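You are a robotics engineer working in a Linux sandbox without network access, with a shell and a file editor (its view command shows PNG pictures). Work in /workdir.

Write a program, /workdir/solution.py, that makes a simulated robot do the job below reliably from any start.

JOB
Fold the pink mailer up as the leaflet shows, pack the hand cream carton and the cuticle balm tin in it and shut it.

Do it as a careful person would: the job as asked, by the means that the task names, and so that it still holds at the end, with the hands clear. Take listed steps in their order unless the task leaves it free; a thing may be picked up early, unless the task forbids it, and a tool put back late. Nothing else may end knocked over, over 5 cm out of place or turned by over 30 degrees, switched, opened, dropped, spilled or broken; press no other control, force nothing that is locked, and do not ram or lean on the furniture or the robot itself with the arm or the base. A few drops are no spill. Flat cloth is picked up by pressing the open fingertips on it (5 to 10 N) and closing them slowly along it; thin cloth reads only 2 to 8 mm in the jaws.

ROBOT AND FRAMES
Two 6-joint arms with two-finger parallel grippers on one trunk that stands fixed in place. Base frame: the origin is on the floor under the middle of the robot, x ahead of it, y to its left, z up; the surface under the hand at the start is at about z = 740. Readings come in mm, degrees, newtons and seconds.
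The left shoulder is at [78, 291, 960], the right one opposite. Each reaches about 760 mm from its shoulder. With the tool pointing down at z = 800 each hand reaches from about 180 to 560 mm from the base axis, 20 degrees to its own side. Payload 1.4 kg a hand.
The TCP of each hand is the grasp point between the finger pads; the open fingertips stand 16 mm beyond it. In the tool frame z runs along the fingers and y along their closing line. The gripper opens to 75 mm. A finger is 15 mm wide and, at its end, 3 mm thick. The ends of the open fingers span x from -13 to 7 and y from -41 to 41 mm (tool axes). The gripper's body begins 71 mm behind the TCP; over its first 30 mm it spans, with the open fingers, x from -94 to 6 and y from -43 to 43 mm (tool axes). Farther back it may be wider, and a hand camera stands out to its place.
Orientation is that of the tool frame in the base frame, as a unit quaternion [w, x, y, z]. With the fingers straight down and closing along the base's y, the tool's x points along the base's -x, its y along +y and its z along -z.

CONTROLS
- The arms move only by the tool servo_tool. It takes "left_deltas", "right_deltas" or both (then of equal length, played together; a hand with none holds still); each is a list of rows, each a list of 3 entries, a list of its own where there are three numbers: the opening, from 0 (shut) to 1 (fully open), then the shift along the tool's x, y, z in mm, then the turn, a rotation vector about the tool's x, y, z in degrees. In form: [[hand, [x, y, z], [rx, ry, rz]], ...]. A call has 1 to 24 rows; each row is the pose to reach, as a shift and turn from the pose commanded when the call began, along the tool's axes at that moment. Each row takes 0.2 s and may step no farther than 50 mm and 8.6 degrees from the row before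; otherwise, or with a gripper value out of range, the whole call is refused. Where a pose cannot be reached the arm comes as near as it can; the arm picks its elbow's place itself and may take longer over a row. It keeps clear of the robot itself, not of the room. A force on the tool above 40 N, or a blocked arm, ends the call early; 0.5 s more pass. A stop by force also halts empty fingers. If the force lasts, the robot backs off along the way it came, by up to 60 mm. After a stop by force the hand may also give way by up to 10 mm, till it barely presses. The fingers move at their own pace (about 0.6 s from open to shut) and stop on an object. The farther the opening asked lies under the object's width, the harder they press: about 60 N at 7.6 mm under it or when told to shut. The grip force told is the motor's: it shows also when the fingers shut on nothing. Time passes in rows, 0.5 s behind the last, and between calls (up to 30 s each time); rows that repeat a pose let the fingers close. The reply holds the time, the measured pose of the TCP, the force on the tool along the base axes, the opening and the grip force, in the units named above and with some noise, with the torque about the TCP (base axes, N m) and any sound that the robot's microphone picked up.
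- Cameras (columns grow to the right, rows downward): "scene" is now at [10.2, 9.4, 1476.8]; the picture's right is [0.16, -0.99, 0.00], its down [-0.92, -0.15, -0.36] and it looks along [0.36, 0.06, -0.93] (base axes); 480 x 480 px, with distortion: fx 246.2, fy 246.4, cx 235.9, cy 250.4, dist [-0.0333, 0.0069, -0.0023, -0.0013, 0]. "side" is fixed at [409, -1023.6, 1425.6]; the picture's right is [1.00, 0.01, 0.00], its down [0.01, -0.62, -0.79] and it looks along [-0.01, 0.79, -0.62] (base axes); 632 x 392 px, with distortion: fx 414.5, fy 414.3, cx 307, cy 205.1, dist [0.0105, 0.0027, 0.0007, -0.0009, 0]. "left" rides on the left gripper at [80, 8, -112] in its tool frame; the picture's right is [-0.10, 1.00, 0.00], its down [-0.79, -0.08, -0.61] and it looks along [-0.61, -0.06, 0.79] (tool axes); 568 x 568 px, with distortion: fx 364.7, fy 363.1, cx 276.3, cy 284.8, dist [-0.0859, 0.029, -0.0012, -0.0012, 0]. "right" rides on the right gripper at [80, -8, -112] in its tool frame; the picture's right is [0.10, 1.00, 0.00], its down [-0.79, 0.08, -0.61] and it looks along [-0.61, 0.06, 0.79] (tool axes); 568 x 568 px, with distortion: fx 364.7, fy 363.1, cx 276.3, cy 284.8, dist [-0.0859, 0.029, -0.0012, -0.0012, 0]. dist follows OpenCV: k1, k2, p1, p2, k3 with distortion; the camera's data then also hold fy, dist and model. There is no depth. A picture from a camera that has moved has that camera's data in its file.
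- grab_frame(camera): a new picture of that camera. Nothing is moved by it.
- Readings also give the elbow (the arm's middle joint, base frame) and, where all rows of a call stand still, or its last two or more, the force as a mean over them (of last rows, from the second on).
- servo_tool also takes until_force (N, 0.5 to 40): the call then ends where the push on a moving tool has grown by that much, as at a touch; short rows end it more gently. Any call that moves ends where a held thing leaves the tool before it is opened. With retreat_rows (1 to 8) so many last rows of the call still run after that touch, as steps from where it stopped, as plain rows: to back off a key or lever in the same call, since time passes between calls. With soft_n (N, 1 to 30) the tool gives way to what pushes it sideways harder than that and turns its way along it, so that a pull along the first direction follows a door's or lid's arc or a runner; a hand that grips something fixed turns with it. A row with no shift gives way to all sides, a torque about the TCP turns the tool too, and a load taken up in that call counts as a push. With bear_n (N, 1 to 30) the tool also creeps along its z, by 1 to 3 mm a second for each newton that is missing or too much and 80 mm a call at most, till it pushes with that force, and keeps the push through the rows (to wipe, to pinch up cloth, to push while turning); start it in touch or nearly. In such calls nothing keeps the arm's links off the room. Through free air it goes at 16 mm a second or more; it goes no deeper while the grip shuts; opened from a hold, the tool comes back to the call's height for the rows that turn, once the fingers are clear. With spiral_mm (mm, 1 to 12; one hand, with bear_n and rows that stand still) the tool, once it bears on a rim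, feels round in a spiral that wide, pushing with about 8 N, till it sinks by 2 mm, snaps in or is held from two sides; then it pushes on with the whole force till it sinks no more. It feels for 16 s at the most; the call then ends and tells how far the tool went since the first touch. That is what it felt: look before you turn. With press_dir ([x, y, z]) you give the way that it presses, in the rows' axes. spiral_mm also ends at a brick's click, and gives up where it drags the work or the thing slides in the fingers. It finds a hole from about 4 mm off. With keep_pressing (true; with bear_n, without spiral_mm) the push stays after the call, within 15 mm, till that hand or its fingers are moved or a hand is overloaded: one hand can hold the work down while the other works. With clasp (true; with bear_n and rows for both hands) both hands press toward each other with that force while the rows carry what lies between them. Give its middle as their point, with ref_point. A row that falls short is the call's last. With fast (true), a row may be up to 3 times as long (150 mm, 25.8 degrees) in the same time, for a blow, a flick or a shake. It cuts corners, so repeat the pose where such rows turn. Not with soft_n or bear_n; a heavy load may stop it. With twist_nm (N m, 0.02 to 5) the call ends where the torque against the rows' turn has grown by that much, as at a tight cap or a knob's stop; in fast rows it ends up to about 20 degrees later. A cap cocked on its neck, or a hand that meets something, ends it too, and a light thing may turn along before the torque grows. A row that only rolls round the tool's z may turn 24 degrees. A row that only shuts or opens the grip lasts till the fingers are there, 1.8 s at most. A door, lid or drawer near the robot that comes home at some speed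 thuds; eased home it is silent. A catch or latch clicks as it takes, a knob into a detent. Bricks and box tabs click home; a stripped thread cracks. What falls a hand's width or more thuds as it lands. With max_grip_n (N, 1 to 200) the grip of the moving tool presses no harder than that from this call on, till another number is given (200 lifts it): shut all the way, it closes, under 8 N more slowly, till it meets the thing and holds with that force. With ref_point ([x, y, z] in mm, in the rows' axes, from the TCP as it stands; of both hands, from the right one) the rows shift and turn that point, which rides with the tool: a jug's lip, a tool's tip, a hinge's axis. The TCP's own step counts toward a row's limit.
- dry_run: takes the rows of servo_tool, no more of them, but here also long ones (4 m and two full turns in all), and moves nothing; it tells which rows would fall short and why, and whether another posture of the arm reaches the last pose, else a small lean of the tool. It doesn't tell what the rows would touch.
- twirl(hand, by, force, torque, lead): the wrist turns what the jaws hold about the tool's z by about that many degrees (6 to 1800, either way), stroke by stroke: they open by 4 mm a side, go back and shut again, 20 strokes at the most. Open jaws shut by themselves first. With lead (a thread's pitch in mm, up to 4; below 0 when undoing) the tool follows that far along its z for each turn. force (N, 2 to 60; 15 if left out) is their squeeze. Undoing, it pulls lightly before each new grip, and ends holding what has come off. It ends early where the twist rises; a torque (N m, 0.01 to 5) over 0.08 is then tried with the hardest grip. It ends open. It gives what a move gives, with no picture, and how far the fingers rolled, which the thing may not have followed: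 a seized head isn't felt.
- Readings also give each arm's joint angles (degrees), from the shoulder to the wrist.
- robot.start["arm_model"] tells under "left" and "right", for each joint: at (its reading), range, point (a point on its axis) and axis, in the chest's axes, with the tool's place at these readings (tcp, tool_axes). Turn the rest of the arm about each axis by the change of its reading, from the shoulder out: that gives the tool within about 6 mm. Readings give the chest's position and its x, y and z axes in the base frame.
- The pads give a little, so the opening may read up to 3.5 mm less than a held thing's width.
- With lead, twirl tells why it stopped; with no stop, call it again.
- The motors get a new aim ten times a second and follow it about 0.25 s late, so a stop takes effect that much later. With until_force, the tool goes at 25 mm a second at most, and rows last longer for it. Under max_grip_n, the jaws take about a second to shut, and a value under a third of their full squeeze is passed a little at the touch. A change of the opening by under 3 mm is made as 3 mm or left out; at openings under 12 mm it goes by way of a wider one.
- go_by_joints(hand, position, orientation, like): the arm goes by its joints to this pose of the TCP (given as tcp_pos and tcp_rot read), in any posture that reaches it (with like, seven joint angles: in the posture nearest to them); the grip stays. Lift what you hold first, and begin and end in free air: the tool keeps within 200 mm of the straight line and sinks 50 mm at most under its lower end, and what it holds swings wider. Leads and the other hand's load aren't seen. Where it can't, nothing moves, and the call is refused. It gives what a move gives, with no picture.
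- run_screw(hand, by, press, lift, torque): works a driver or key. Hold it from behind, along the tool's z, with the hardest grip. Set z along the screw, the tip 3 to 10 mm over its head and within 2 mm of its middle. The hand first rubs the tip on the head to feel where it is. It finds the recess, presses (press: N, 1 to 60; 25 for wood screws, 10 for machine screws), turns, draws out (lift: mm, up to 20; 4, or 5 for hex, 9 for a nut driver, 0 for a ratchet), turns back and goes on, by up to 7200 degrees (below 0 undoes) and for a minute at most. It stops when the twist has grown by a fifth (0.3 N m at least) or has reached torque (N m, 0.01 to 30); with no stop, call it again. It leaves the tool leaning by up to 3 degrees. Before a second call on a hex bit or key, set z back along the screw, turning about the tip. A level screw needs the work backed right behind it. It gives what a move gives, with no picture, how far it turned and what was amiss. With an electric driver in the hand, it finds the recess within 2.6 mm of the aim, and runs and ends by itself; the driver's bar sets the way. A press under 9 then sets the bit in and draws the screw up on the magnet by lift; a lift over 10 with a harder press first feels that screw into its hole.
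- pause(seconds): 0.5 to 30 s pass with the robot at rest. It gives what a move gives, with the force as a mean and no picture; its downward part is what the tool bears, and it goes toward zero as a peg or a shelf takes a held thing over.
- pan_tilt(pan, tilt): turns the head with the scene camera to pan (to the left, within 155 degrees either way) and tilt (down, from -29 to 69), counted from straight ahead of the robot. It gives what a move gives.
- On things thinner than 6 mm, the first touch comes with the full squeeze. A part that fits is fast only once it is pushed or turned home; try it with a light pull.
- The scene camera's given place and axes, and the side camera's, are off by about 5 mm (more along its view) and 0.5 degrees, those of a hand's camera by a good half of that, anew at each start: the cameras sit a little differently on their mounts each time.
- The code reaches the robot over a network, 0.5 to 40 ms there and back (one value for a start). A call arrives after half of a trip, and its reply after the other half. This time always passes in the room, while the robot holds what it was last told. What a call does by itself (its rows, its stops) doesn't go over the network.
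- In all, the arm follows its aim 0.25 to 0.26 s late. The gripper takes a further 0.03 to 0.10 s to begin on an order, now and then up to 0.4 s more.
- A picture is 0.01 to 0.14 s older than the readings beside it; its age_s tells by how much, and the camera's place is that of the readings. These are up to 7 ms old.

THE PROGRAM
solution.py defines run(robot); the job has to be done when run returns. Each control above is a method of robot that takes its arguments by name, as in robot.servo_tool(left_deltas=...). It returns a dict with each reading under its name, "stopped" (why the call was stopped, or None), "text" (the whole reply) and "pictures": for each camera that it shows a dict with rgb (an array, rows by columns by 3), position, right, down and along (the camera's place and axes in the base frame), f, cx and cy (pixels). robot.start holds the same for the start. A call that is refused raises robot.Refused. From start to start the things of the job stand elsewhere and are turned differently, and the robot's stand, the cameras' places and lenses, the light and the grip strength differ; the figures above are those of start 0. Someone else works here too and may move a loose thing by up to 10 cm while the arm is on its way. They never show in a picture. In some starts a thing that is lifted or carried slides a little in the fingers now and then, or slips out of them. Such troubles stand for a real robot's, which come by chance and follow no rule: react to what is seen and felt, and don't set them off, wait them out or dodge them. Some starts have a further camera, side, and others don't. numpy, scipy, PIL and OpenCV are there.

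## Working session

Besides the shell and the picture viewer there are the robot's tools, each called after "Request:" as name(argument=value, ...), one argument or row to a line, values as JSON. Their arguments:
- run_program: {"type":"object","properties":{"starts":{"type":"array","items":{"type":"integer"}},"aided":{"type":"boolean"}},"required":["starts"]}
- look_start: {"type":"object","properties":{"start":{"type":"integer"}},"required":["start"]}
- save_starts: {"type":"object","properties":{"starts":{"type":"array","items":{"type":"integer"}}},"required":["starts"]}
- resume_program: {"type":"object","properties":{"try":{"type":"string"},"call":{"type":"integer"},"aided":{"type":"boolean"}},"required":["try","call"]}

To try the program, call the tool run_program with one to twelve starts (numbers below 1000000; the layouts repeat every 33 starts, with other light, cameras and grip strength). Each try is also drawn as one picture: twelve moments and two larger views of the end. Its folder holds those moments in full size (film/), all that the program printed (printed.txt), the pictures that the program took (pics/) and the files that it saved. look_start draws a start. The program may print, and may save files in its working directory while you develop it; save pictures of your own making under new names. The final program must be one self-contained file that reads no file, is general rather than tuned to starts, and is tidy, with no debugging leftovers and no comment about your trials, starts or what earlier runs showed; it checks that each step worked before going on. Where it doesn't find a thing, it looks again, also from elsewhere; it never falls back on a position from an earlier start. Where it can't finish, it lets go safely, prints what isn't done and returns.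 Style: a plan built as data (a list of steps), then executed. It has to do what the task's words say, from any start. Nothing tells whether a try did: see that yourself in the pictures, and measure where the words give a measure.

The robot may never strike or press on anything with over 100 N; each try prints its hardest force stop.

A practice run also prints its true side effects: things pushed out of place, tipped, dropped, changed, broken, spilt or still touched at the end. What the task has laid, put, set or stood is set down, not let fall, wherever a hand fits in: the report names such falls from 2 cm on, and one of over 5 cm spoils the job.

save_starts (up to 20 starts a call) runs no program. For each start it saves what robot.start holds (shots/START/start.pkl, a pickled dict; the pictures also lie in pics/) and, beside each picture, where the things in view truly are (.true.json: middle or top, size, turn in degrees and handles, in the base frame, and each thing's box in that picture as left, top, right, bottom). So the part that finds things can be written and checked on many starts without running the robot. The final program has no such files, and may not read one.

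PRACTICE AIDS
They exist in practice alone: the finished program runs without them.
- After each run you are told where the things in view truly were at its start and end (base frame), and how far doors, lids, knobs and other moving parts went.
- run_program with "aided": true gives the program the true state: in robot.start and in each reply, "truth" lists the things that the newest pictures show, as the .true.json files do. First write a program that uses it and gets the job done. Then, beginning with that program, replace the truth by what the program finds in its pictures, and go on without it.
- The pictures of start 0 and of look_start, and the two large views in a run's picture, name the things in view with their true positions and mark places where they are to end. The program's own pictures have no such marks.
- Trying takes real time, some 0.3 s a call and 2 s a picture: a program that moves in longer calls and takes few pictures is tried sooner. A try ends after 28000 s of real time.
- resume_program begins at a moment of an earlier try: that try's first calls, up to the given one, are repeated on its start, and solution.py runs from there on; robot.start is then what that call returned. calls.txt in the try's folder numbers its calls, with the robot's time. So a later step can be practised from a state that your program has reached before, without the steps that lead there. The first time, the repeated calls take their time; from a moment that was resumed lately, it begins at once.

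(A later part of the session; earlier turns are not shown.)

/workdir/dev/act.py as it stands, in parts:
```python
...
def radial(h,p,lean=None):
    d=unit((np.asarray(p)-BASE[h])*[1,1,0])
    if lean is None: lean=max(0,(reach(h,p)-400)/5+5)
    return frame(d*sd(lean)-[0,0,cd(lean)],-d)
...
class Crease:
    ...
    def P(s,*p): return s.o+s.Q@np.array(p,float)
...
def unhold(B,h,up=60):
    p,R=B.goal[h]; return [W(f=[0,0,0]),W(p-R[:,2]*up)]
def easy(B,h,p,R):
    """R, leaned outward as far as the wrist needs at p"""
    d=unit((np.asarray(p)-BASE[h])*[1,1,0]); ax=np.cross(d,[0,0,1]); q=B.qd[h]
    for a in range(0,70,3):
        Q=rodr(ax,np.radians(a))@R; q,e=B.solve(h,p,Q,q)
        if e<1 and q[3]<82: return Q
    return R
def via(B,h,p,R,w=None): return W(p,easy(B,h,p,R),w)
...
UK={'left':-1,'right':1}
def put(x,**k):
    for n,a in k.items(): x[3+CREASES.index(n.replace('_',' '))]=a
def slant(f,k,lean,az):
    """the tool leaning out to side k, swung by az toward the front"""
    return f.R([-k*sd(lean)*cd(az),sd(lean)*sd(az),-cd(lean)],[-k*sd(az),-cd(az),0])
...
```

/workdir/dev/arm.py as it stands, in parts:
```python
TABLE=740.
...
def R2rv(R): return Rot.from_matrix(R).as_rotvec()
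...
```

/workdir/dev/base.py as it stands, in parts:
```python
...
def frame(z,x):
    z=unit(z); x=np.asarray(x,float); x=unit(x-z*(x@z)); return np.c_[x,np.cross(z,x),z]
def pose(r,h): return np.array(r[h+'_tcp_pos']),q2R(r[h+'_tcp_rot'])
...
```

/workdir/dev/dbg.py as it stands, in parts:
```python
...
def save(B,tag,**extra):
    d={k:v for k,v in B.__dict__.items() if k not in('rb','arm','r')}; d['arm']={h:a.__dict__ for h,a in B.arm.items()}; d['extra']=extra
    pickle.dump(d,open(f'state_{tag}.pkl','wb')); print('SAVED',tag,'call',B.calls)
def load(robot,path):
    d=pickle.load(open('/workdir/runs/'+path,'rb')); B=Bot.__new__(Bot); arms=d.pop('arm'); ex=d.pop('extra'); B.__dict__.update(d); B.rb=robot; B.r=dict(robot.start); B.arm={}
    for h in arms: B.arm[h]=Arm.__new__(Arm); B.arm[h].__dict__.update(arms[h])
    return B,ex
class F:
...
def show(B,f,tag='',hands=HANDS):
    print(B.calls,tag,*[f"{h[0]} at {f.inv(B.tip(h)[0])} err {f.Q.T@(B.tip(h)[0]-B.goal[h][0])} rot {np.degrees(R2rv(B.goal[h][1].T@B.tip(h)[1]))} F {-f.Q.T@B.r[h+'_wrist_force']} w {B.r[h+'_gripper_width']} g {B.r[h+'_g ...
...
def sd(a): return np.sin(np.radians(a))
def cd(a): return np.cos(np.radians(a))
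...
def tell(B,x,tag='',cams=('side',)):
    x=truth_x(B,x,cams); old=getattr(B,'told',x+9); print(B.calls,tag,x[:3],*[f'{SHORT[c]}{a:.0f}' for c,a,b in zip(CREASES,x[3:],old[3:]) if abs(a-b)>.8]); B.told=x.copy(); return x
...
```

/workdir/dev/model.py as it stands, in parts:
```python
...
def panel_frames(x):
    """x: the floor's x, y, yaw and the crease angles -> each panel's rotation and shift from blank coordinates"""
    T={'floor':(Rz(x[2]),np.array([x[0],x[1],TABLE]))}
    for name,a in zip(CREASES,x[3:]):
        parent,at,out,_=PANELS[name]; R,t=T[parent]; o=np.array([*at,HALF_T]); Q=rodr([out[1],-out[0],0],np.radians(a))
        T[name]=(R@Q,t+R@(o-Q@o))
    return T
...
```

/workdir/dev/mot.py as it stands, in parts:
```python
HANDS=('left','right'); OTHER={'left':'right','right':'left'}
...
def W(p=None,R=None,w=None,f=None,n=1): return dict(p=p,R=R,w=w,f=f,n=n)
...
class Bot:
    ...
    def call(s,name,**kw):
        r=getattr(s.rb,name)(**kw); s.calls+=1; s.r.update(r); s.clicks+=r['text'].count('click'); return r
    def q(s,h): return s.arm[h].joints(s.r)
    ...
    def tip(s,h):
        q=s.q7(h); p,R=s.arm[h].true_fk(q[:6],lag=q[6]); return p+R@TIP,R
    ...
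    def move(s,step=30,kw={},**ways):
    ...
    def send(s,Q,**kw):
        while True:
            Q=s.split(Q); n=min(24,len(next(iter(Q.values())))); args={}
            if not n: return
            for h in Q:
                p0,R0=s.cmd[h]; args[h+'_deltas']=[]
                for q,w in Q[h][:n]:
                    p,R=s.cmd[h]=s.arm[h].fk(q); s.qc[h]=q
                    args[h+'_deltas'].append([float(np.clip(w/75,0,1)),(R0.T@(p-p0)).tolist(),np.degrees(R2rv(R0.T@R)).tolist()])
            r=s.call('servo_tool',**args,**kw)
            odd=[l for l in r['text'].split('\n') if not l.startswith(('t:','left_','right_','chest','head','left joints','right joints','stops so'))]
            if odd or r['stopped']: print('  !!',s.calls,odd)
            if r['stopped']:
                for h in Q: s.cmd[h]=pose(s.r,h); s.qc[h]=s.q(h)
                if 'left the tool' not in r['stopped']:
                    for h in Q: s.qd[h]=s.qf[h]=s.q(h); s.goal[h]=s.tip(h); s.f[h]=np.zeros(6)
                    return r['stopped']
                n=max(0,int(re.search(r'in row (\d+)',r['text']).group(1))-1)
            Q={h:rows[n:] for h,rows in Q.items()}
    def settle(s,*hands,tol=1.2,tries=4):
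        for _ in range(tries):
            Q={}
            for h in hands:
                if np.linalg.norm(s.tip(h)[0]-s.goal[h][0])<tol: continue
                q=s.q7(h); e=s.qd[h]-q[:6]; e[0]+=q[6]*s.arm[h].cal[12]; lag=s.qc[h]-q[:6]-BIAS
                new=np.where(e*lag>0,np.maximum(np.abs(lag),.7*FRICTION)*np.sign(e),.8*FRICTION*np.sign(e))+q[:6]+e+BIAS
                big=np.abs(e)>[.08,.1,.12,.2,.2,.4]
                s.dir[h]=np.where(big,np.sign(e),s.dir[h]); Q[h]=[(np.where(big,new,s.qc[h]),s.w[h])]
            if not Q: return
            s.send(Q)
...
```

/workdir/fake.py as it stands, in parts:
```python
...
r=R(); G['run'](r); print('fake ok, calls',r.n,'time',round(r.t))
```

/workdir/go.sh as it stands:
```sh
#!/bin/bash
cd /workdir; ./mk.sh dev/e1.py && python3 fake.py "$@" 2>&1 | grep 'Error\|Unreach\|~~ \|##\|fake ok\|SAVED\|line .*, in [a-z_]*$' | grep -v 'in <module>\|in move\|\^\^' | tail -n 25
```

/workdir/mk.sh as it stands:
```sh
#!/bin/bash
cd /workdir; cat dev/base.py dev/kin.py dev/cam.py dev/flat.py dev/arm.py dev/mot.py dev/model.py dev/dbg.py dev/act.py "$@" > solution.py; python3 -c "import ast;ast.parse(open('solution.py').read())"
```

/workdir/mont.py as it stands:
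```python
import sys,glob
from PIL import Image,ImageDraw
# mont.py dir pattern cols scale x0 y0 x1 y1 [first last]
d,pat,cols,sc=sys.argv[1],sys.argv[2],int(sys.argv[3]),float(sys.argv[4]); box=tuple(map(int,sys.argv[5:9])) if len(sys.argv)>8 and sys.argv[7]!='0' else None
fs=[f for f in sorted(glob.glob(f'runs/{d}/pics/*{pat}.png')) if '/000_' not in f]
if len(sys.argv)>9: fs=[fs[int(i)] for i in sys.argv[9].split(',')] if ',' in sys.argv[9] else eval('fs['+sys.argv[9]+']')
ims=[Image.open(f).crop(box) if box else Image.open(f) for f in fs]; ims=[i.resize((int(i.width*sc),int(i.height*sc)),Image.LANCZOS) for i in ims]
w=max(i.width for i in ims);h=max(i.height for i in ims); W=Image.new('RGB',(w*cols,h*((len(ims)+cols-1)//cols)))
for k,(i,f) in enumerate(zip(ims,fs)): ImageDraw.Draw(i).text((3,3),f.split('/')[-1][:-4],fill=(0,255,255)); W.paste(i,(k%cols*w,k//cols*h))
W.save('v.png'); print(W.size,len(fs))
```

Request:
resume_program(
  try="runs/045_start32",
  call=195,
  aided=true,
)

```text
start 32: the program ran to its end; ended at 377 s after 36 calls; force stops 0; side effects: none; picture: runs/048_start32/film.png
truly, at the start (base frame, mm): pink mailer middle [424.0, -33.0, 741.0], turned -81.0 degrees; hand cream carton middle [510.0, 248.0, 750.0], turned -178.0 degrees; pink mailer inside top [427.0, -32.0, 743.0], turned -81.0 degrees; cuticle balm tin middle [546.0, -325.0, 749.0], turned -139.0 degrees; pink mailer left inner wall middle [393.0, 159.0, 741.0], turned to 0.0 degrees (shut 90.0, open 0.0); pink mailer right inner wall middle [454.0, -224.0, 741.0], turned to 0.0 degrees (shut 90.0, open 0.0); pink mailer left wall top middle [399.0, 125.0, 741.0], turned to 0.0 degrees (shut 90.0, open 0.0); pink mailer right wall top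 middle [448.0, -191.0, 741.0], turned to 0.0 degrees (shut 90.0, open 0.0); pink mailer right front ear middle [356.0, -160.0, 741.0], turned to -0.0 degrees (shut 90.0, open 0.0)
truly, at the end (base frame, mm): pink mailer middle [431.0, -32.0, 741.0], turned -86.0 degrees; hand cream carton middle [510.0, 248.0, 750.0], turned -178.0 degrees; pink mailer inside top [435.0, -32.0, 743.0], turned -86.0 degrees; cuticle balm tin middle [546.0, -325.0, 749.0], turned -139.0 degrees; pink mailer left wall top middle [425.0, 58.0, 805.0], turned to 84.0 degrees (shut 90.0, open 0.0); pink mailer left front ear middle [393.0, 56.0, 772.0], turned to 89.5 degrees (shut 90.0, open 0.0); pink mailer left outer wall middle [425.0, 62.0, 773.0], turned to 89.6 degrees (shut 90.0, open 0.0); pink mailer right wall top middle [436.0, -122.0, 805.0], turned to 79.6 degrees (shut 90.0, open 0.0); pink mailer left inner wall middle [425.0, 54.0, 774.0], turned to 95.3 degrees (shut 90.0, open 0.0); pink mailer right front ear middle [405.0, -124.0, 772.0], turned to 89.7 degrees (shut 90.0, open 0.0); pink mailer left lid wing middle [484.0, 77.0, 860.0], turned to -1.3 degrees (shut 90.0, open 0.0); pink mailer front wall middle [374.0, -35.0, 773.0], turned to 89.2 degrees (shut 90.0, open 0.0); pink mailer right inner wall middle [436.0, -118.0, 775.0], turned to 99.7 degrees (shut 90.0, open 0.0); pink mailer right outer wall middle [437.0, -125.0, 773.0], turned to 89.6 degrees (shut 90.0, open 0.0); pink mailer right lid wing middle [497.0, -133.0, 860.0], turned to 0.1 degrees (shut 90.0, open 0.0); pink mailer tuck flap middle [486.0, -28.0, 941.0], turned to 15.5 degrees (shut 90.0, open 0.0)
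truly, parts that move: pink mailer left inner wall turns from 90 (shut) to 0 (open) degrees: 0 at the start, 0 to 138.5 on the way, 95.3 at the end; pink mailer right inner wall turns from 90 (shut) to 0 (open) degrees: 0 at the start, 0 to 99.7 on the way, 99.7 at the end; pink mailer left wall top turns from 90 (shut) to 0 (open) degrees: 0 at the start, 0 to 84.6 on the way, 84 at the end; pink mailer right wall top turns from 90 (shut) to 0 (open) degrees: 0 at the start, 0 to 79.8 on the way, 79.6 at the end; pink mailer right front ear turns from 90 (shut) to 0 (open) degrees: -0 at the start, -0 to 89.7 on the way, 89.7 at the end; pink mailer front wall turns from 90 (shut) to 0 (open) degrees: 88.4 at the start, 87.8 to 89.2 on the way, 89.2 at the end; pink mailer right outer wall turns from 90 (shut) to 0 (open) degrees: 89.6 at the start, 89.6 to 89.6 on the way, 89.6 at the end; pink mailer left lid wing turns from 90 (shut) to 0 (open) degrees: -1.3 at the start, -1.3 to -1.3 on the way, -1.3 at the end
204  [422.9 -26.2 275.3] front88 back88 lid-0 tuck16 LFE91 LBE101 LO88 LT18 LI87 LW-1 RFE90 RBE90 RO90 RT80 RI100 RW0
206  [422.9 -26.2 275.3] LBE90 LO90 LT15 LI138
206  l at [-85.   19.7  21.2] err [ -9.5  -5.3 -12.1] rot [-2.   1.8  1.1] F [-1.  -1.4 -0.3] w 44.3 g 0.6
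212  [426.9 -26.2 273.3] LT39 LI128
212  l at [-85.3  39.7  26.1] err [ 1.  -2.3 -3.9] rot [ 0.2  1.3 -0.8] F [-4.   1.8  2. ] w 18.4 g 2.3
  !! 213 ['stopped in row 1 (left hand): the held thing left the tool; the commanded pose is now the measured one']
215  [428.9 -26.2 273.3] LT49 LI120
215  l at [-89.2  36.6  14.3] err [-0.9 -5.4 -1.7] rot [-0.1  0.9  1.3] F [ -1.1   4.7 -25.9] w 17.6 g 0.5
217  [428.9 -26.2 273.3] LT60
217  l at [-92.7  37.3  14.1] err [-4.4 -4.7 -1.9] rot [-0.8  0.6  2.3] F [  0.    4.6 -25.7] w 8.6 g 36.2
219  [428.9 -26.2 273.3] LT70 LI107
219  l at [-92.9  36.5  11.3] err [-4.6 -5.5 -4.7] rot [-1.2  0.5  2.1] F [ -2.5   2.6 -26.8] w 12.6 g 0.1
221  [428.9 -26.2 273.3] LT72 LI108
221  l at [-89.7  40.5  18.6] err [-1.4 -1.5  2.6] rot [-1.  -0.5  1.4] F [  0.2   3.4 -20.3] w 9.0 g 36.4
  !! 222 ['heard: click, click']
223  [428.9 -26.2 272.3] LT85 LI96
223  l at [-92.7  36.6   9.9] err [-4.4 -5.4 -6.1] rot [-1.2  0.5  1.8] F [ -2.6   1.3 -26.8] w 12.6 g 0.1
225  [428.9 -26.2 272.3] LBE101
231 tray [431.9 -27.2 274.3] LBE90
SAVED b call 231
```

```bash
cd /workdir; python3 mont.py 048_start32 '' 2 1 0 0 0 0 -4:
```

```text
(1264, 1136) 4
```

View /workdir/v.png

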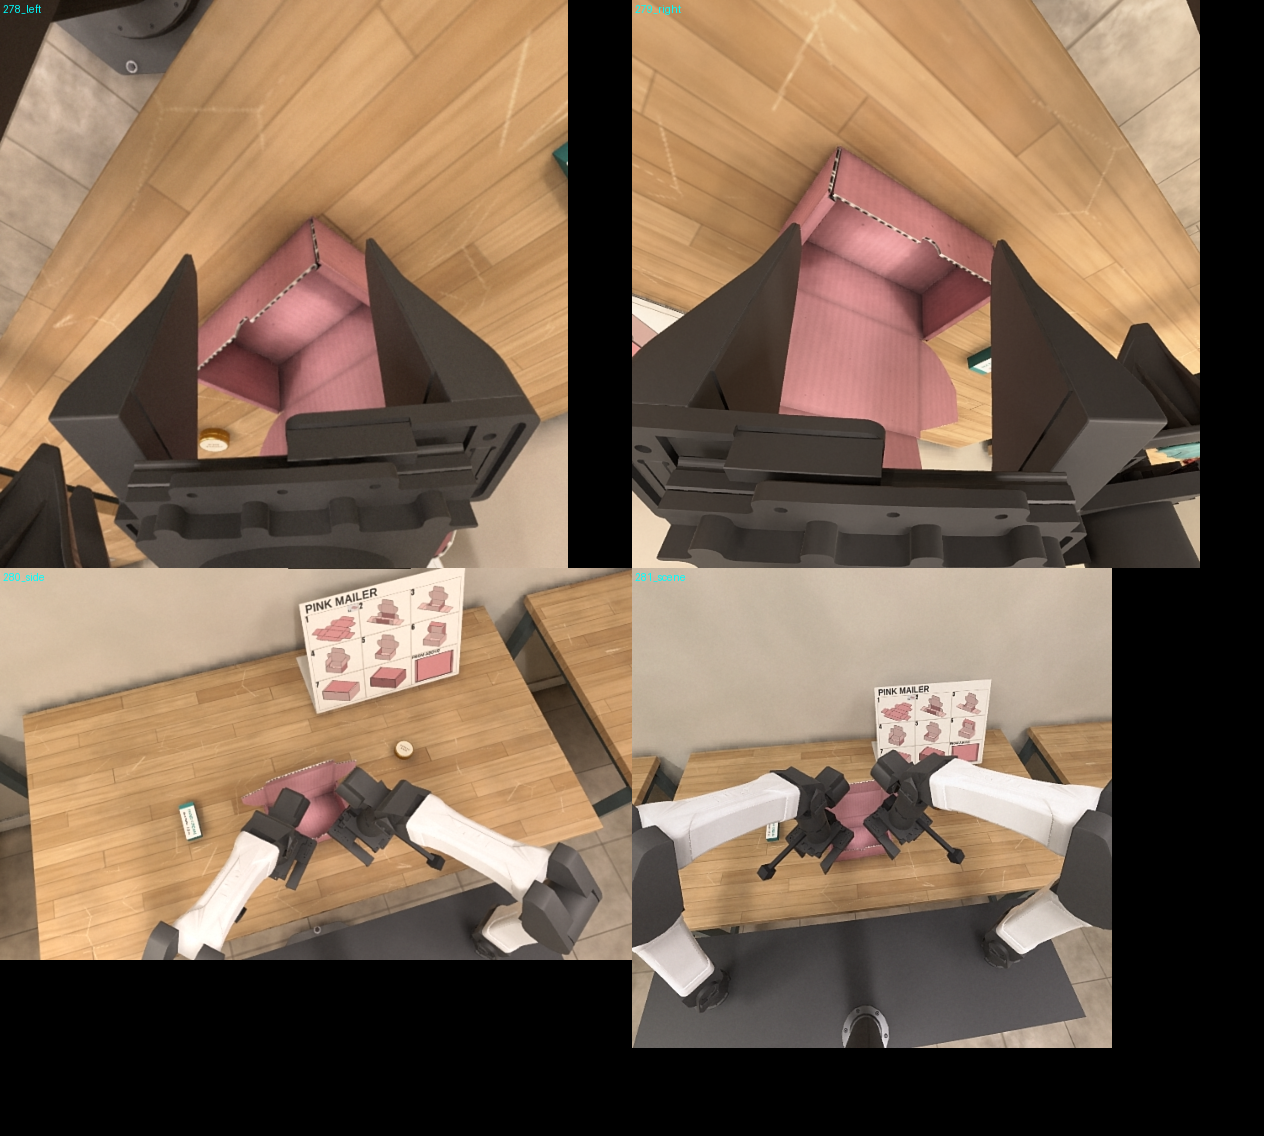

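```bash
cd /workdir
cat >> dev/act.py <<'E'
def grasp_R(az,tilt=35):
    d=np.array([cd(az),sd(az),0]); return frame(d*sd(tilt)-[0,0,cd(tilt)],-d)
def pick(B,h,xy,az,width):
    R=grasp_R(az); p=np.array([*xy,TABLE+7]); w=min(75,width+26)
    B.move(**{h:[via(B,h,p+[0,0,110],R,w),W(p+[0,0,28],R)]}); B.settle(h)
    B.move(**{h:[W(p,n=2)]}); B.settle(h); B.move(**{h:[W(w=0,n=6)]},kw=dict(max_grip_n=25)); print('picked',B.r[h+'_gripper_width'],B.r[h+'_grip_force'])
    z=B.tip(h)[0][2]-TABLE; B.move(**{h:[via(B,h,p+[0,0,100],R)]}); return z
def pack(B,h,u,z,width):
    f=F(B.x); R=grasp_R(B.x[2]+90); k=UK[h]
    B.move(**{h:[W(f.P(k*150,-70,z+90),R),W(f.P(u,-35,z+82)),W(f.P(u,1,z+75))]}); B.settle(h)
    B.move(**{h:[W(f.P(u,1,z+15))]},step=20); B.settle(h)
    B.move(**{h:[W(f.P(u,1,z+3),f=[0,0,-2],n=3),W(n=1)]}); show(B,f,hands=[h])
    B.move(**{h:[W(w=width+12,f=[0,0,0],n=3),W(f.P(u,0,z+35)),W(f.P(u,-50,120)),W(f.P(k*150,-90,130))]},step=25)
def hold_item(B,h,f,u,z,force=20):
    k=UK[h]; R=f.R([-k*.3,.6,-1],[0,-1,0])
    return [via(B,h,f.P(u+k*25,-60,120),R,0),W(f.P(u+k*8,-20,z+30),R),W(f.P(u,0,z+9),n=2),W(f.P(u,0,z+3),n=2),W(f=[0,0,-force])]
WING_LEAN=[(0,62,0),(50,58,10),(100,48,35),(160,42,65)]
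def fold_wing(B,h,end=150):
    f=F(B.x); k=UK[h]; Q,t=panel_frames(B.x)['lid']; a=Q[:,0]*k; n=Q[:,2]; o=t+Q@[k*82,119.7+58,1.5]; tab=np.array(WING_LEAN).T
    def way(phi,r=42,push=0,up=0):
        m=a*sd(phi)-n*cd(phi); return W(o+r*(a*cd(phi)+n*sd(phi))+5*m+[0,0,up],slant(f,k,np.interp(phi,tab[0],tab[1]),np.interp(phi,tab[0],tab[2])),0,-push*m)
    B.move(**{h:[way(10,110),way(-20,85),way(-20,46)]})
    for phis in ((0,25,50),(75,100),(120,135,end)):
        B.move(**{h:[way(p,push=2.5+p/100) for p in phis]},step=20); put(B.x,**{f'{h}_wing':phis[-1]}); tell(B,B.x); show(B,f,hands=[h])
    B.call('pause',seconds=8); put(B.x,**{f'{h}_wing':90})
    B.move(**{h:[way(p) for p in (135,110,85)]+[way(55,55),way(45,100)]},step=20); B.x=tell(B,B.x)
E
cat > dev/e1.py <<'E'
def run(robot):
    B,ex=load(robot,'048_start32/state_b.pkl'); B.x=ex['x']; f=F(B.x)
    B.move(**{h:[W(f.P(UK[h]*220,-100,150),radial(h,f.P(UK[h]*220,-100,150),10))] for h in HANDS})
    z=pick(B,'left',(510.9,252.8),2,36); pack(B,'left',-38,z,36)
    z=pick(B,'right',(546.9,-320.2),0,49); pack(B,'right',30,z,49); B.x=tell(B,B.x); f=F(B.x); save(B,'a',x=B.x)
    for h,u,z in (('right',-38,23),('left',30,21)):
        o=OTHER[h]; f=F(B.x); B.move(**{o:hold_item(B,o,f,u,z)},kw=dict(max_grip_n=200)); fold_wing(B,h)
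        B.move(**{o:unhold(B,o,70)+[W(f.P(UK[o]*60,-90,130)),W(f.P(UK[o]*160,-90,130))],h:[W(),W(f.P(UK[h]*200,-60,140))]})
    B.x=tell(B,B.x); save(B,'b',x=B.x)
E
./go.sh 32 048_start32/state_b.pkl
```

```text
SAVED a call 280
    r=R(); G['run'](r); print('fake ok, calls',r.n,'time',round(r.t))
  File "<string>", line 581, in run
  File "<string>", line 570, in fold_wing
Unreachable: ('right', array([ 491.8, -214.4,  863.1]), array([ -9. ,  68. ,  45. ,  86.5,  31.5, -18.7]), np.float64(6.0879181521776475))
   ~~ 256 l finger/LFE 4 finger/LT -1 finger/LI -1 bar/LT 2 bar/LI 2
   ~~ 280 r finger/RT -0 finger/RI -0 bar/RT 1 bar/RI 1
```

```bash
cd /workdir && python3 - <<'E'
s=open('/workdir/dev/act.py').read()
s=s.replace("WING_LEAN=[(0,62,0),(50,58,10)","WING_LEAN=[(0,50,14),(50,50,18)").replace("W(w=width+12,f=[0,0,0],n=3)","W(w=width+8,f=[0,0,0],n=3)")
s=s.replace("""m=a*sd(phi)-n*cd(phi); return W(o+r*(a*cd(phi)+n*sd(phi))+5*m+[0,0,up],slant(f,k,np.interp(phi,tab[0],tab[1]),np.interp(phi,tab[0],tab[2])),0,-push*m)
    B.move(**{h:[way(10,110)""","""m=a*sd(phi)-n*cd(phi); p=o+r*(a*cd(phi)+n*sd(phi))+5*m+[0,0,up]; R=slant(f,k,np.interp(phi,tab[0],tab[1]),np.interp(phi,tab[0],tab[2])); Q=easy(B,h,p,R); print('ease',phi,round(np.degrees(np.linalg.norm(R2rv(R.T@Q))))) if 'FAKE' in globals() else 0
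        return W(p,Q,0,-push*m)
    B.move(**{h:[way(10,110)""")
open('/workdir/dev/act.py','w').write(s)
E
sed -i "s/-38/-33/g; s/'right',30/'right',25/; s/'left',30/'left',25/" dev/e1.py; ./go.sh 32 048_start32/state_b.pkl; python3 fake.py 32 048_start32/state_b.pkl | grep ease | tr '\n' ' '
```

```text
SAVED a call 280
SAVED b call 296
fake ok, calls 296 time 92
   ~~ 283 r finger/RW 1
   ~~ 284 r finger/RW -0
   ~~ 285 r finger/RW -1
   ~~ 287 r finger/RW -1
   ~~ 289 r bar/RW -3 rail/RW -0
   ~~ 291 l finger/LW 1
   ~~ 292 l finger/LW -0
   ~~ 293 l finger/LW -1
   ~~ 295 l finger/LW -1
   ~~ 296 r bar/RW -3 rail/RW -0
ease 10 0 ease -20 0 ease -20 0 ease 0 0 ease 25 0 ease 50 0 ease 75 0 ease 100 0 ease 120 0 ease 135 0 ease 150 0 ease 135 0 ease 110 0 ease 85 0 ease 55 0 ease 45 0 ease 10 0 ease -20 0 ease -20 0 ease 0 0 ease 25 0 ease 50 0 ease 75 0 ease 100 0 ease 120 0 ease 135 0 ease 150 0 ease 135 0 ease 110 0 ease 85 0 ease 55 0 ease 45 0 
```

```bash
cd /workdir && python3 - <<'E'
s=open('/workdir/dev/act.py').read()
i=s.index("def hold_item"); j=s.index("WING_LEAN=")
s=s[:i]+'''def hold_item(B,h,f,u,z,force=20):
    k=UK[h]; R=f.R([-k*.08,.85,-1],[0,-1,0])
    return [via(B,h,f.P(u+k*60,-100,130),R,0),W(f.P(u,-70,110),R),W(f.P(u,-15,z+35)),W(f.P(u,3,z+12),n=2),W(f.P(u,3,z+5),n=2),W(f=[0,0,-force])]
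'''+s[j:]
open('/workdir/dev/act.py','w').write(s)
E
sed -i "s/unhold(B,o,70)+\[W(f.P(UK\[o\]\*60,-90,130)),W(f.P(UK\[o\]\*160,-90,130))\]/unhold(B,o,110)+[W(f.P(UK[o]*160,-100,130))]/" dev/e1.py; ./go.sh 32 048_start32/state_b.pkl
```

```text
SAVED a call 280
SAVED b call 296
fake ok, calls 296 time 93
   ~~ 283 r finger/RW 1
   ~~ 284 r finger/RW -0
   ~~ 285 r finger/RW -1 cam/Ohousing 1
   ~~ 287 r cam/Ohousing 10 finger/RW -1
   ~~ 289 r rail/RW 2
   ~~ 291 l finger/LW 1
   ~~ 292 l finger/LW -0
   ~~ 293 l finger/LW -1 cam/Ohousing -1
   ~~ 295 l cam/Ohousing 8 finger/LW -1
   ~~ 296 r rail/RW 2
```

```bash
cd /workdir && sed -i "s/(100,48,35),(160,42,65)/(100,48,32),(160,46,48)/" dev/act.py; ./go.sh 32 048_start32/state_b.pkl
```

```text
SAVED a call 280
SAVED b call 296
fake ok, calls 296 time 92
   ~~ 283 r finger/RW 1
   ~~ 284 r finger/RW -0
   ~~ 285 r finger/RW -1
   ~~ 287 r finger/RW -1
   ~~ 289 r rail/RW 2
   ~~ 291 l finger/LW 1
   ~~ 292 l finger/LW -0
   ~~ 293 l finger/LW -1
   ~~ 295 l finger/LW -1
   ~~ 296 r rail/RW 2
```

Request:
resume_program(
  try="runs/048_start32",
  call=231,
  aided=true,
)

```text
start 32: the program ran to its end; ended at 490 s after 71 calls; force stops 0; side effects: none; picture: runs/049_start32/film.png
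truly, at the start (base frame, mm): pink mailer middle [424.0, -33.0, 741.0], turned -81.0 degrees; hand cream carton middle [510.0, 248.0, 750.0], turned -178.0 degrees; pink mailer inside top [427.0, -32.0, 743.0], turned -81.0 degrees; cuticle balm tin middle [546.0, -325.0, 749.0], turned -139.0 degrees; pink mailer left inner wall middle [393.0, 159.0, 741.0], turned to 0.0 degrees (shut 90.0, open 0.0); pink mailer right inner wall middle [454.0, -224.0, 741.0], turned to 0.0 degrees (shut 90.0, open 0.0); pink mailer left wall top middle [399.0, 125.0, 741.0], turned to 0.0 degrees (shut 90.0, open 0.0); pink mailer right wall top middle [448.0, -191.0, 741.0], turned to 0.0 degrees (shut 90.0, open 0.0); pink mailer right front ear middle [356.0, -160.0, 741.0], turned to -0.0 degrees (shut 90.0, open 0.0)
truly, at the end (base frame, mm): pink mailer middle [419.0, -39.0, 741.0], turned -84.0 degrees; hand cream carton middle [413.0, -4.0, 753.0], turned -173.0 degrees; pink mailer inside top [423.0, -38.0, 743.0], turned -84.0 degrees; cuticle balm tin middle [547.0, -311.0, 749.0], turned -129.0 degrees; pink mailer right wall top middle [429.0, -128.0, 805.0], turned to 79.1 degrees (shut 90.0, open 0.0); pink mailer left lid wing middle [453.0, 68.0, 860.0], turned to 29.4 degrees (shut 90.0, open 0.0); pink mailer right front ear middle [397.0, -132.0, 772.0], turned to 89.5 degrees (shut 90.0, open 0.0); pink mailer right lid wing middle [487.0, -137.0, 860.0], turned to 0.1 degrees (shut 90.0, open 0.0); pink mailer left wall top middle [409.0, 51.0, 805.0], turned to 83.5 degrees (shut 90.0, open 0.0); pink mailer right outer wall middle [429.0, -132.0, 773.0], turned to 89.7 degrees (shut 90.0, open 0.0); pink mailer right inner wall middle [428.0,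 -125.0, 775.0], turned to 100.1 degrees (shut 90.0, open 0.0); pink mailer left front ear middle [377.0, 47.0, 772.0], turned to 89.5 degrees (shut 90.0, open 0.0); pink mailer left outer wall middle [408.0, 54.0, 773.0], turned to 89.6 degrees (shut 90.0, open 0.0); pink mailer left inner wall middle [409.0, 47.0, 774.0], turned to 95.8 degrees (shut 90.0, open 0.0); pink mailer right back ear middle [460.0, -125.0, 771.0], turned to 89.5 degrees (shut 90.0, open 0.0); pink mailer left back ear middle [440.0, 54.0, 771.0], turned to 89.5 degrees (shut 90.0, open 0.0)
truly, parts that move: pink mailer left inner wall turns from 90 (shut) to 0 (open) degrees: 0 at the start, 0 to 138.5 on the way, 95.8 at the end; pink mailer right inner wall turns from 90 (shut) to 0 (open) degrees: 0 at the start, 0 to 100.1 on the way, 100.1 at the end; pink mailer left wall top turns from 90 (shut) to 0 (open) degrees: 0 at the start, 0 to 84.6 on the way, 83.5 at the end; pink mailer right wall top turns from 90 (shut) to 0 (open) degrees: 0 at the start, 0 to 79.8 on the way, 79.1 at the end; pink mailer right front ear turns from 90 (shut) to 0 (open) degrees: -0 at the start, -0 to 89.7 on the way, 89.5 at the end; pink mailer front wall turns from 90 (shut) to 0 (open) degrees: 88.4 at the start, 87.3 to 89.4 on the way, 87.9 at the end; pink mailer right outer wall turns from 90 (shut) to 0 (open) degrees: 89.6 at the start, 89.6 to 89.7 on the way, 89.7 at the end; pink mailer left lid wing turns from 90 (shut) to 0 (open) degrees: -1.3 at the start, -1.3 to 53.8 on the way, 29.4 at the end
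picked 35.3 21.9
251  l at [-34.5  -2.9   9.1] err [-1.5 -3.9 -1.3] rot [-0.5  0.7  0.2] F [ 0.5  1.  -4.4] w 35.3 g 21.5
picked 0.0 34.5
275  r at [12.1 20.1 63.1] err [-12.9  19.1  34.5] rot [-3.7 -3.9  2.6] F [ 1.  -1.1 -1. ] w 0.0 g 35.0
277  [431.9 -27.2 274.3]
SAVED a call 277
281  [431.9 -27.2 274.3] lid-2
281  r at [ 96.   36.3 168.1] err [-16.8   5.4  44.6] rot [-8.8  0.6 -1.6] F [-2.2 -4.3  1.2] w 0.0 g 43.5
283  [431.9 -27.2 274.3]
283  r at [ 63.2  33.4 175.9] err [-16.4  15.8  51.9] rot [-10.4   0.4  -2.2] F [-1.6 -3.3  0.4] w 0.0 g 42.8
285  [431.9 -27.2 274.3] back88 lid-7 tuck14
285  r at [ 43.4  65.9 184.6] err [-4.7 31.4 61.2] rot [-11.2  -2.4  -0.1] F [ 0.2 -2.1  2. ] w 0.0 g 42.9
288  [431.9 -27.2 274.3] lid-1 tuck16
293  [417.9 -30.2 272.3] front88 back91 LW15
293  l at [-114.    30.4  122.4] err [-1.1 -0.1 -1.3] rot [-0.3  0.   0. ] F [ 2.7 -5.6  3.4] w 0.0 g 43.1
295  [417.9 -31.2 271.3] lid6 LW34
295  l at [-84.5  33.8 130. ] err [-4.9 16.5  5.8] rot [ 1.4 -3.3  0.7] F [ 3.3 -7.1  0. ] w 0.0 g 42.9
297  [420.9 -35.2 269.3] lid4 tuck14 LW54
297  l at [-59.3  61.5 135.9] err [-11.2  27.3  12.3] rot [ 3.2 -5.3  0.2] F [ 6.6  4.4 -1. ] w 0.0 g 43.2
300  [413.9 -31.2 274.3] lid-1 tuck16 LW30
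302  [419.9 -34.2 276.3]
SAVED b call 302
```

```bash
cd /workdir
python3 - <<'E'
s=open('/workdir/dev/mot.py').read()
old=s[s.index("            if r['stopped']:\n                for h in Q: s.cmd"):s.index("    def settle(")]
new='''            if r['stopped']:
                Q={h:Q.get(h) or [(s.qc[h],s.w[h])]*len(next(iter(Q.values()))) for h in HANDS}
                for h in Q: s.cmd[h]=pose(s.r,h); s.qc[h]=s.q(h)
                if 'left the tool' not in r['stopped']:
                    for h in Q: s.qd[h]=s.qf[h]=s.q(h); s.goal[h]=s.tip(h); s.f[h]=np.zeros(6)
                    return r['stopped']
                n=max(0,int(re.search(r'in row (\\d+)',r['text']).group(1))-1)
            Q={h:rows[n:] for h,rows in Q.items()}
'''
s=s.replace(old,new); open('/workdir/dev/mot.py','w').write(s)
E
sed -i "s/^    z=pick(B,'left'/    B.jump('right',*B.goal['right'])\n    z=pick(B,'left'/" dev/e1.py;  ./go.sh 32 048_start32/state_b.pkl | head -3
```

```text
SAVED a call 281
SAVED b call 297
fake ok, calls 297 time 94
```

Request:
resume_program(
  try="runs/048_start32",
  call=231,
  aided=true,
)

```text
start 32: the program ran to its end; ended at 485 s after 67 calls; force stops 0; side effects: none; picture: runs/050_start32/film.png
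truly, at the start (base frame, mm): pink mailer middle [424.0, -33.0, 741.0], turned -81.0 degrees; hand cream carton middle [510.0, 248.0, 750.0], turned -178.0 degrees; pink mailer inside top [427.0, -32.0, 743.0], turned -81.0 degrees; cuticle balm tin middle [546.0, -325.0, 749.0], turned -139.0 degrees; pink mailer left inner wall middle [393.0, 159.0, 741.0], turned to 0.0 degrees (shut 90.0, open 0.0); pink mailer right inner wall middle [454.0, -224.0, 741.0], turned to 0.0 degrees (shut 90.0, open 0.0); pink mailer left wall top middle [399.0, 125.0, 741.0], turned to 0.0 degrees (shut 90.0, open 0.0); pink mailer right wall top middle [448.0, -191.0, 741.0], turned to 0.0 degrees (shut 90.0, open 0.0); pink mailer right front ear middle [356.0, -160.0, 741.0], turned to -0.0 degrees (shut 90.0, open 0.0)
truly, at the end (base frame, mm): pink mailer middle [431.0, -33.0, 741.0], turned -87.0 degrees; hand cream carton middle [425.0, 3.0, 753.0], turned -177.0 degrees; pink mailer inside top [435.0, -33.0, 743.0], turned -87.0 degrees; cuticle balm tin middle [434.0, -59.0, 752.0], turned -135.0 degrees; pink mailer right wall top middle [435.0, -123.0, 805.0], turned to 79.3 degrees (shut 90.0, open 0.0); pink mailer right front ear middle [403.0, -124.0, 772.0], turned to 89.6 degrees (shut 90.0, open 0.0); pink mailer left wall top middle [427.0, 57.0, 805.0], turned to 83.6 degrees (shut 90.0, open 0.0); pink mailer left lid wing middle [461.0, 51.0, 860.0], turned to 88.6 degrees (shut 90.0, open 0.0); pink mailer right outer wall middle [435.0, -126.0, 773.0], turned to 89.7 degrees (shut 90.0, open 0.0); pink mailer right inner wall middle [435.0, -119.0, 775.0], turned to 99.9 degrees (shut 90.0, open 0.0); pink mailer left front ear middle [395.0, 56.0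, 772.0], turned to 89.5 degrees (shut 90.0, open 0.0); pink mailer right lid wing middle [490.0, -135.0, 860.0], turned to 8.1 degrees (shut 90.0, open 0.0); pink mailer left outer wall middle [427.0, 61.0, 773.0], turned to 89.6 degrees (shut 90.0, open 0.0); pink mailer left inner wall middle [427.0, 54.0, 774.0], turned to 95.7 degrees (shut 90.0, open 0.0); pink mailer front wall middle [374.0, -35.0, 773.0], turned to 89.5 degrees (shut 90.0, open 0.0); pink mailer lid middle [488.0, -30.0, 859.0], turned to 0.4 degrees (shut 90.0, open 0.0)
truly, parts that move: pink mailer left inner wall turns from 90 (shut) to 0 (open) degrees: 0 at the start, 0 to 95.7 on the way, 95.7 at the end; pink mailer right inner wall turns from 90 (shut) to 0 (open) degrees: 0 at the start, 0 to 99.9 on the way, 99.9 at the end; pink mailer left wall top turns from 90 (shut) to 0 (open) degrees: 0 at the start, 0 to 84 on the way, 83.6 at the end; pink mailer right wall top turns from 90 (shut) to 0 (open) degrees: 0 at the start, 0 to 79.6 on the way, 79.3 at the end; pink mailer right front ear turns from 90 (shut) to 0 (open) degrees: -0 at the start, -0 to 89.7 on the way, 89.6 at the end; pink mailer left front ear turns from 90 (shut) to 0 (open) degrees: 89.5 at the start, 89.5 to 89.5 on the way, 89.5 at the end; pink mailer left outer wall turns from 90 (shut) to 0 (open) degrees: 89.6 at the start, 89.6 to 89.6 on the way, 89.6 at the end; pink mailer left lid wing turns from 90 (shut) to 0 (open) degrees: -1.3 at the start, -1.3 to 149.7 on the way, 88.6 at the end
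picked 35.3 21.8
254  l at [-35.6  -0.7  10.2] err [-2.6 -1.7 -0.7] rot [-0.4  0.3  0.5] F [ 0.4  0.7 -3.5] w 35.3 g 21.3
picked 47.9 22.2
271  r at [26.7 -2.   8.7] err [ 1.7 -3.  -1.7] rot [ 0.1  0.5 -0.5] F [ 0.   0.6 -6.1] w 47.9 g 22.2
273  [431.9 -27.2 274.3]
SAVED a call 273
277  [431.9 -27.2 274.3] back91 lid14 RW20
277  r at [109.1  36.7 130.7] err [-3.7  5.   6.9] rot [-1.5 -0.4 -1.2] F [-2.7 -7.7 -0.6] w 0.0 g 38.8
279  [431.9 -27.2 274.3] lid15 RW27
279  r at [ 88.5  40.6 135.5] err [ 8.9 22.2 11. ] rot [-2.1 -4.2 -2.2] F [-4.8 -6.5  0.1] w 0.0 g 38.3
281  [431.9 -27.2 274.3] lid12 RW10
281  r at [ 60.4  70.3 149.8] err [12.3 35.  26.1] rot [-5.4 -6.2 -1.4] F [-5.5 -2.2 -1.2] w 0.0 g 38.6
284  [430.9 -28.2 273.3] lid2 RW8
289  [431.9 -28.2 273.3] lid13 LW37
289  l at [-111.2   25.5  125.6] err [1.6 2.  4.4] rot [ 0.9 -0.2  0.6] F [ 2.7 -6.8  1.7] w 0.0 g 40.8
291  [431.9 -28.2 273.3] lid3 LW104
291  l at [-74.1   9.5 124.5] err [ 5.5 -0.6  4. ] rot [1.1 0.4 0.4] F [ 1.  -1.2  0.2] w 0.0 g 41.3
293  [431.9 -28.2 273.3] back88 lid-4 LW149
293  l at [-45.8  40.9 132.8] err [ 2.3 13.9 11.5] rot [ 3.  -1.7  0.1] F [ 3.   4.3 -1.2] w 0.0 g 40.3
296  [431.9 -28.2 273.3] back89 lid0 LW89
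298  [431.9 -28.2 273.3]
SAVED b call 298
```

```bash
cd /workdir
python3 - <<'E'
s=open('/workdir/dev/act.py').read()
i=s.index("def fold_wing")
s=s[:i]+'''def fold_wing(B,h,end=160):
    f=F(B.x); k=UK[h]; Q,t=panel_frames(B.x)['lid']; a=Q[:,0]*k; n=Q[:,2]; o=t+Q@[k*82,119.7+50,1.5]; tab=np.array(WING_LEAN).T
    def grip(phi,r,w,az=None,n_=1):
        az=phi if az is None else az; d=a*cd(az)+n*sd(az); p=o+r*(a*cd(phi)+n*sd(phi))+[0,0,4+max(0,r-25)*.6]
        return W(p,easy(B,h,p,frame(-d*sd(45)-[0,0,cd(45)],d)),w,None,n_)
    B.move(**{h:[grip(12,110,45),grip(5,70,45,12),grip(0,22,45,12),grip(5,22,0,12,4)]},kw=dict(max_grip_n=25))
    B.move(**{h:[grip(p,22,0) for p in (25,45,62)]+[W(n=3)]},step=20); put(B.x,**{f'{h}_wing':55}); tell(B,B.x); show(B,f,hands=[h])
    B.move(**{h:[W(w=50,n=3),grip(45,90,50)]}); put(B.x,**{f'{h}_wing':30}); tell(B,B.x)
    def way(phi,r=42,push=0,up=0):
        m=a*sd(phi)-n*cd(phi); p=o+r*(a*cd(phi)+n*sd(phi))+5*m+[0,0,up]; R=slant(f,k,np.interp(phi,tab[0],tab[1]),np.interp(phi,tab[0],tab[2]))
        return W(p,easy(B,h,p,R),0,-push*m)
    B.move(**{h:[way(20,100),way(-5,75),way(0,46)]})
    for phis in ((25,50),(75,100),(120,140,end)):
        B.move(**{h:[way(p,push=1.5+p/90) for p in phis]},step=20); put(B.x,**{f'{h}_wing':phis[-1]}); tell(B,B.x); show(B,f,hands=[h])
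    B.call('pause',seconds=8); put(B.x,**{f'{h}_wing':90})
    B.move(**{h:[way(p) for p in (135,110,85)]+[way(55,55),way(45,100)]},step=20); B.x=tell(B,B.x)
'''
open('/workdir/dev/act.py','w').write(s)
E
cat > dev/e1.py <<'E'
def run(robot):
    B,ex=load(robot,'050_start32/state_a.pkl'); B.x=ex['x']; f=F(B.x)
    for h,u,z in (('right',-33,23),('left',25,21)):
        o=OTHER[h]; f=F(B.x); B.move(**{o:hold_item(B,o,f,u,z)},kw=dict(max_grip_n=200)); fold_wing(B,h)
        B.move(**{o:unhold(B,o,110)+[W(f.P(UK[o]*160,-100,130))],h:[W(),W(f.P(UK[h]*200,-60,140))]})
    B.x=tell(B,B.x); save(B,'b',x=B.x)
E
./go.sh 32 050_start32/state_a.pkl
```

```text
SAVED b call 295
fake ok, calls 295 time 56
   ~~ 276 r finger/RW -1 bar/tuck 2
   ~~ 277 r bar/tuck 2
   ~~ 279 r finger/RW 1
   ~~ 280 r finger/RW -1
   ~~ 281 r finger/RW -1
   ~~ 283 r finger/RW -1
   ~~ 285 r rail/RW 2
   ~~ 287 l finger/LW -1 bar/tuck 2
   ~~ 288 l bar/tuck 2
   ~~ 290 l finger/LW 1
   ~~ 291 l finger/LW -1
   ~~ 292 l finger/LW -1
   ~~ 294 l finger/LW -1
   ~~ 295 r rail/RW 2
```

Request:
resume_program(
  try="runs/050_start32",
  call=273,
  aided=true,
)

```text
start 32: the program ran to its end; ended at 508 s after 35 calls; force stops 0; side effects: none; picture: runs/051_start32/film.png
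truly, at the start (base frame, mm): pink mailer middle [424.0, -33.0, 741.0], turned -81.0 degrees; hand cream carton middle [510.0, 248.0, 750.0], turned -178.0 degrees; pink mailer inside top [427.0, -32.0, 743.0], turned -81.0 degrees; cuticle balm tin middle [546.0, -325.0, 749.0], turned -139.0 degrees; pink mailer left inner wall middle [393.0, 159.0, 741.0], turned to 0.0 degrees (shut 90.0, open 0.0); pink mailer right inner wall middle [454.0, -224.0, 741.0], turned to 0.0 degrees (shut 90.0, open 0.0); pink mailer left wall top middle [399.0, 125.0, 741.0], turned to 0.0 degrees (shut 90.0, open 0.0); pink mailer right wall top middle [448.0, -191.0, 741.0], turned to 0.0 degrees (shut 90.0, open 0.0); pink mailer right front ear middle [356.0, -160.0, 741.0], turned to -0.0 degrees (shut 90.0, open 0.0)
truly, at the end (base frame, mm): pink mailer middle [432.0, -32.0, 741.0], turned -86.0 degrees; hand cream carton middle [426.0, 4.0, 753.0], turned -176.0 degrees; pink mailer inside top [436.0, -32.0, 743.0], turned -86.0 degrees; cuticle balm tin middle [435.0, -58.0, 752.0], turned -134.0 degrees; pink mailer right wall top middle [438.0, -122.0, 805.0], turned to 79.2 degrees (shut 90.0, open 0.0); pink mailer right front ear middle [406.0, -124.0, 772.0], turned to 89.6 degrees (shut 90.0, open 0.0); pink mailer left wall top middle [427.0, 58.0, 805.0], turned to 83.5 degrees (shut 90.0, open 0.0); pink mailer right lid wing middle [473.0, -110.0, 861.0], turned to 95.1 degrees (shut 90.0, open 0.0); pink mailer right outer wall middle [438.0, -125.0, 773.0], turned to 89.7 degrees (shut 90.0, open 0.0); pink mailer left lid wing middle [463.0, 49.0, 861.0], turned to 96.3 degrees (shut 90.0, open 0.0); pink mailer right inner wall middle [438.0, -118.0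, 775.0], turned to 100.0 degrees (shut 90.0, open 0.0); pink mailer left front ear middle [395.0, 56.0, 772.0], turned to 89.5 degrees (shut 90.0, open 0.0); pink mailer left outer wall middle [426.0, 61.0, 773.0], turned to 89.6 degrees (shut 90.0, open 0.0); pink mailer left inner wall middle [427.0, 54.0, 774.0], turned to 95.8 degrees (shut 90.0, open 0.0); pink mailer front wall middle [376.0, -36.0, 773.0], turned to 89.5 degrees (shut 90.0, open 0.0); pink mailer lid middle [491.0, -28.0, 859.0], turned to -1.3 degrees (shut 90.0, open 0.0)
truly, parts that move: pink mailer left inner wall turns from 90 (shut) to 0 (open) degrees: 0 at the start, 0 to 95.8 on the way, 95.8 at the end; pink mailer right inner wall turns from 90 (shut) to 0 (open) degrees: 0 at the start, 0 to 100 on the way, 100 at the end; pink mailer left wall top turns from 90 (shut) to 0 (open) degrees: 0 at the start, 0 to 84 on the way, 83.5 at the end; pink mailer right wall top turns from 90 (shut) to 0 (open) degrees: 0 at the start, 0 to 79.6 on the way, 79.2 at the end; pink mailer right front ear turns from 90 (shut) to 0 (open) degrees: -0 at the start, -0 to 89.7 on the way, 89.6 at the end; pink mailer left front ear turns from 90 (shut) to 0 (open) degrees: 89.5 at the start, 89.5 to 89.5 on the way, 89.5 at the end; pink mailer left outer wall turns from 90 (shut) to 0 (open) degrees: 89.6 at the start, 89.6 to 89.6 on the way, 89.6 at the end; pink mailer left lid wing turns from 90 (shut) to 0 (open) degrees: -1.3 at the start, -1.3 to 162 on the way, 96.3 at the end
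277  [431.9 -27.2 274.3] back90 RW61
277  r at [ 92.9  41.1 117.3] err [ 0.6  0.3 -2.2] rot [-0.2  0.1  0.6] F [-2.3 -3.2  0.4] w 2.5 g 24.3
279  [431.9 -27.2 274.3] RW29
282  [431.9 -27.2 274.3] lid2 RW53
282  r at [111.7  28.4 115.2] err [-1.1 -2.9 -0.7] rot [-0.2  0.9  0.6] F [-3.9 -6.2  1.2] w 0.0 g 0.1
284  [431.9 -27.2 274.3] lid0 RW104
284  r at [ 77.8  19.3 118. ] err [-1.9  1.3  1.5] rot [-0.4  0.2 -0.3] F [-2.9 -5.1  1.2] w 0.0 g 0.1
286  [432.9 -27.2 274.3] back88 lid-5 tuck14 RW159
286  r at [ 46.5  49.2 121.6] err [2.3 8.  6.1] rot [-1.4 -1.4 -0.3] F [-1.7  5.7 -1. ] w 0.0 g 0.0
289  [432.9 -27.2 274.3] back89 lid-2 tuck16 RW95
294  [432.9 -27.2 274.3] LW61
294  l at [-92.7  38.  116.6] err [-0.4 -2.2 -2.9] rot [0.7 0.3 0.2] F [2.  1.  1.7] w 2.5 g 24.5
296  [432.9 -27.2 274.3] LW29
299  [432.9 -27.2 274.3] lid2 LW52
299  l at [-111.8   26.3  115.2] err [ 1.1 -4.4 -0.7] rot [-0.1  1.  -0.2] F [ 0.  -7.5  2. ] w 0.0 g 0.0
301  [432.9 -27.2 274.3] lid1 LW100
301  l at [-79.1  19.1 116.2] err [ 0.6  1.7 -0.2] rot [ 0.1 -0.5  0.4] F [ 2.2 -2.4  1.9] w 0.0 g 0.1
303  [432.9 -27.2 274.3] back88 lid-6 tuck14 LW161
303  l at [-47.1  50.6 120. ] err [-2.8 10.1  4.6] rot [ 1.3 -1.7 -0. ] F [ 3.2  6.4 -1. ] w 0.0 g 0.1
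306  [432.9 -27.2 274.3] back89 lid-1 tuck16 LW96
308  [432.9 -27.2 274.3]
SAVED b call 308
```

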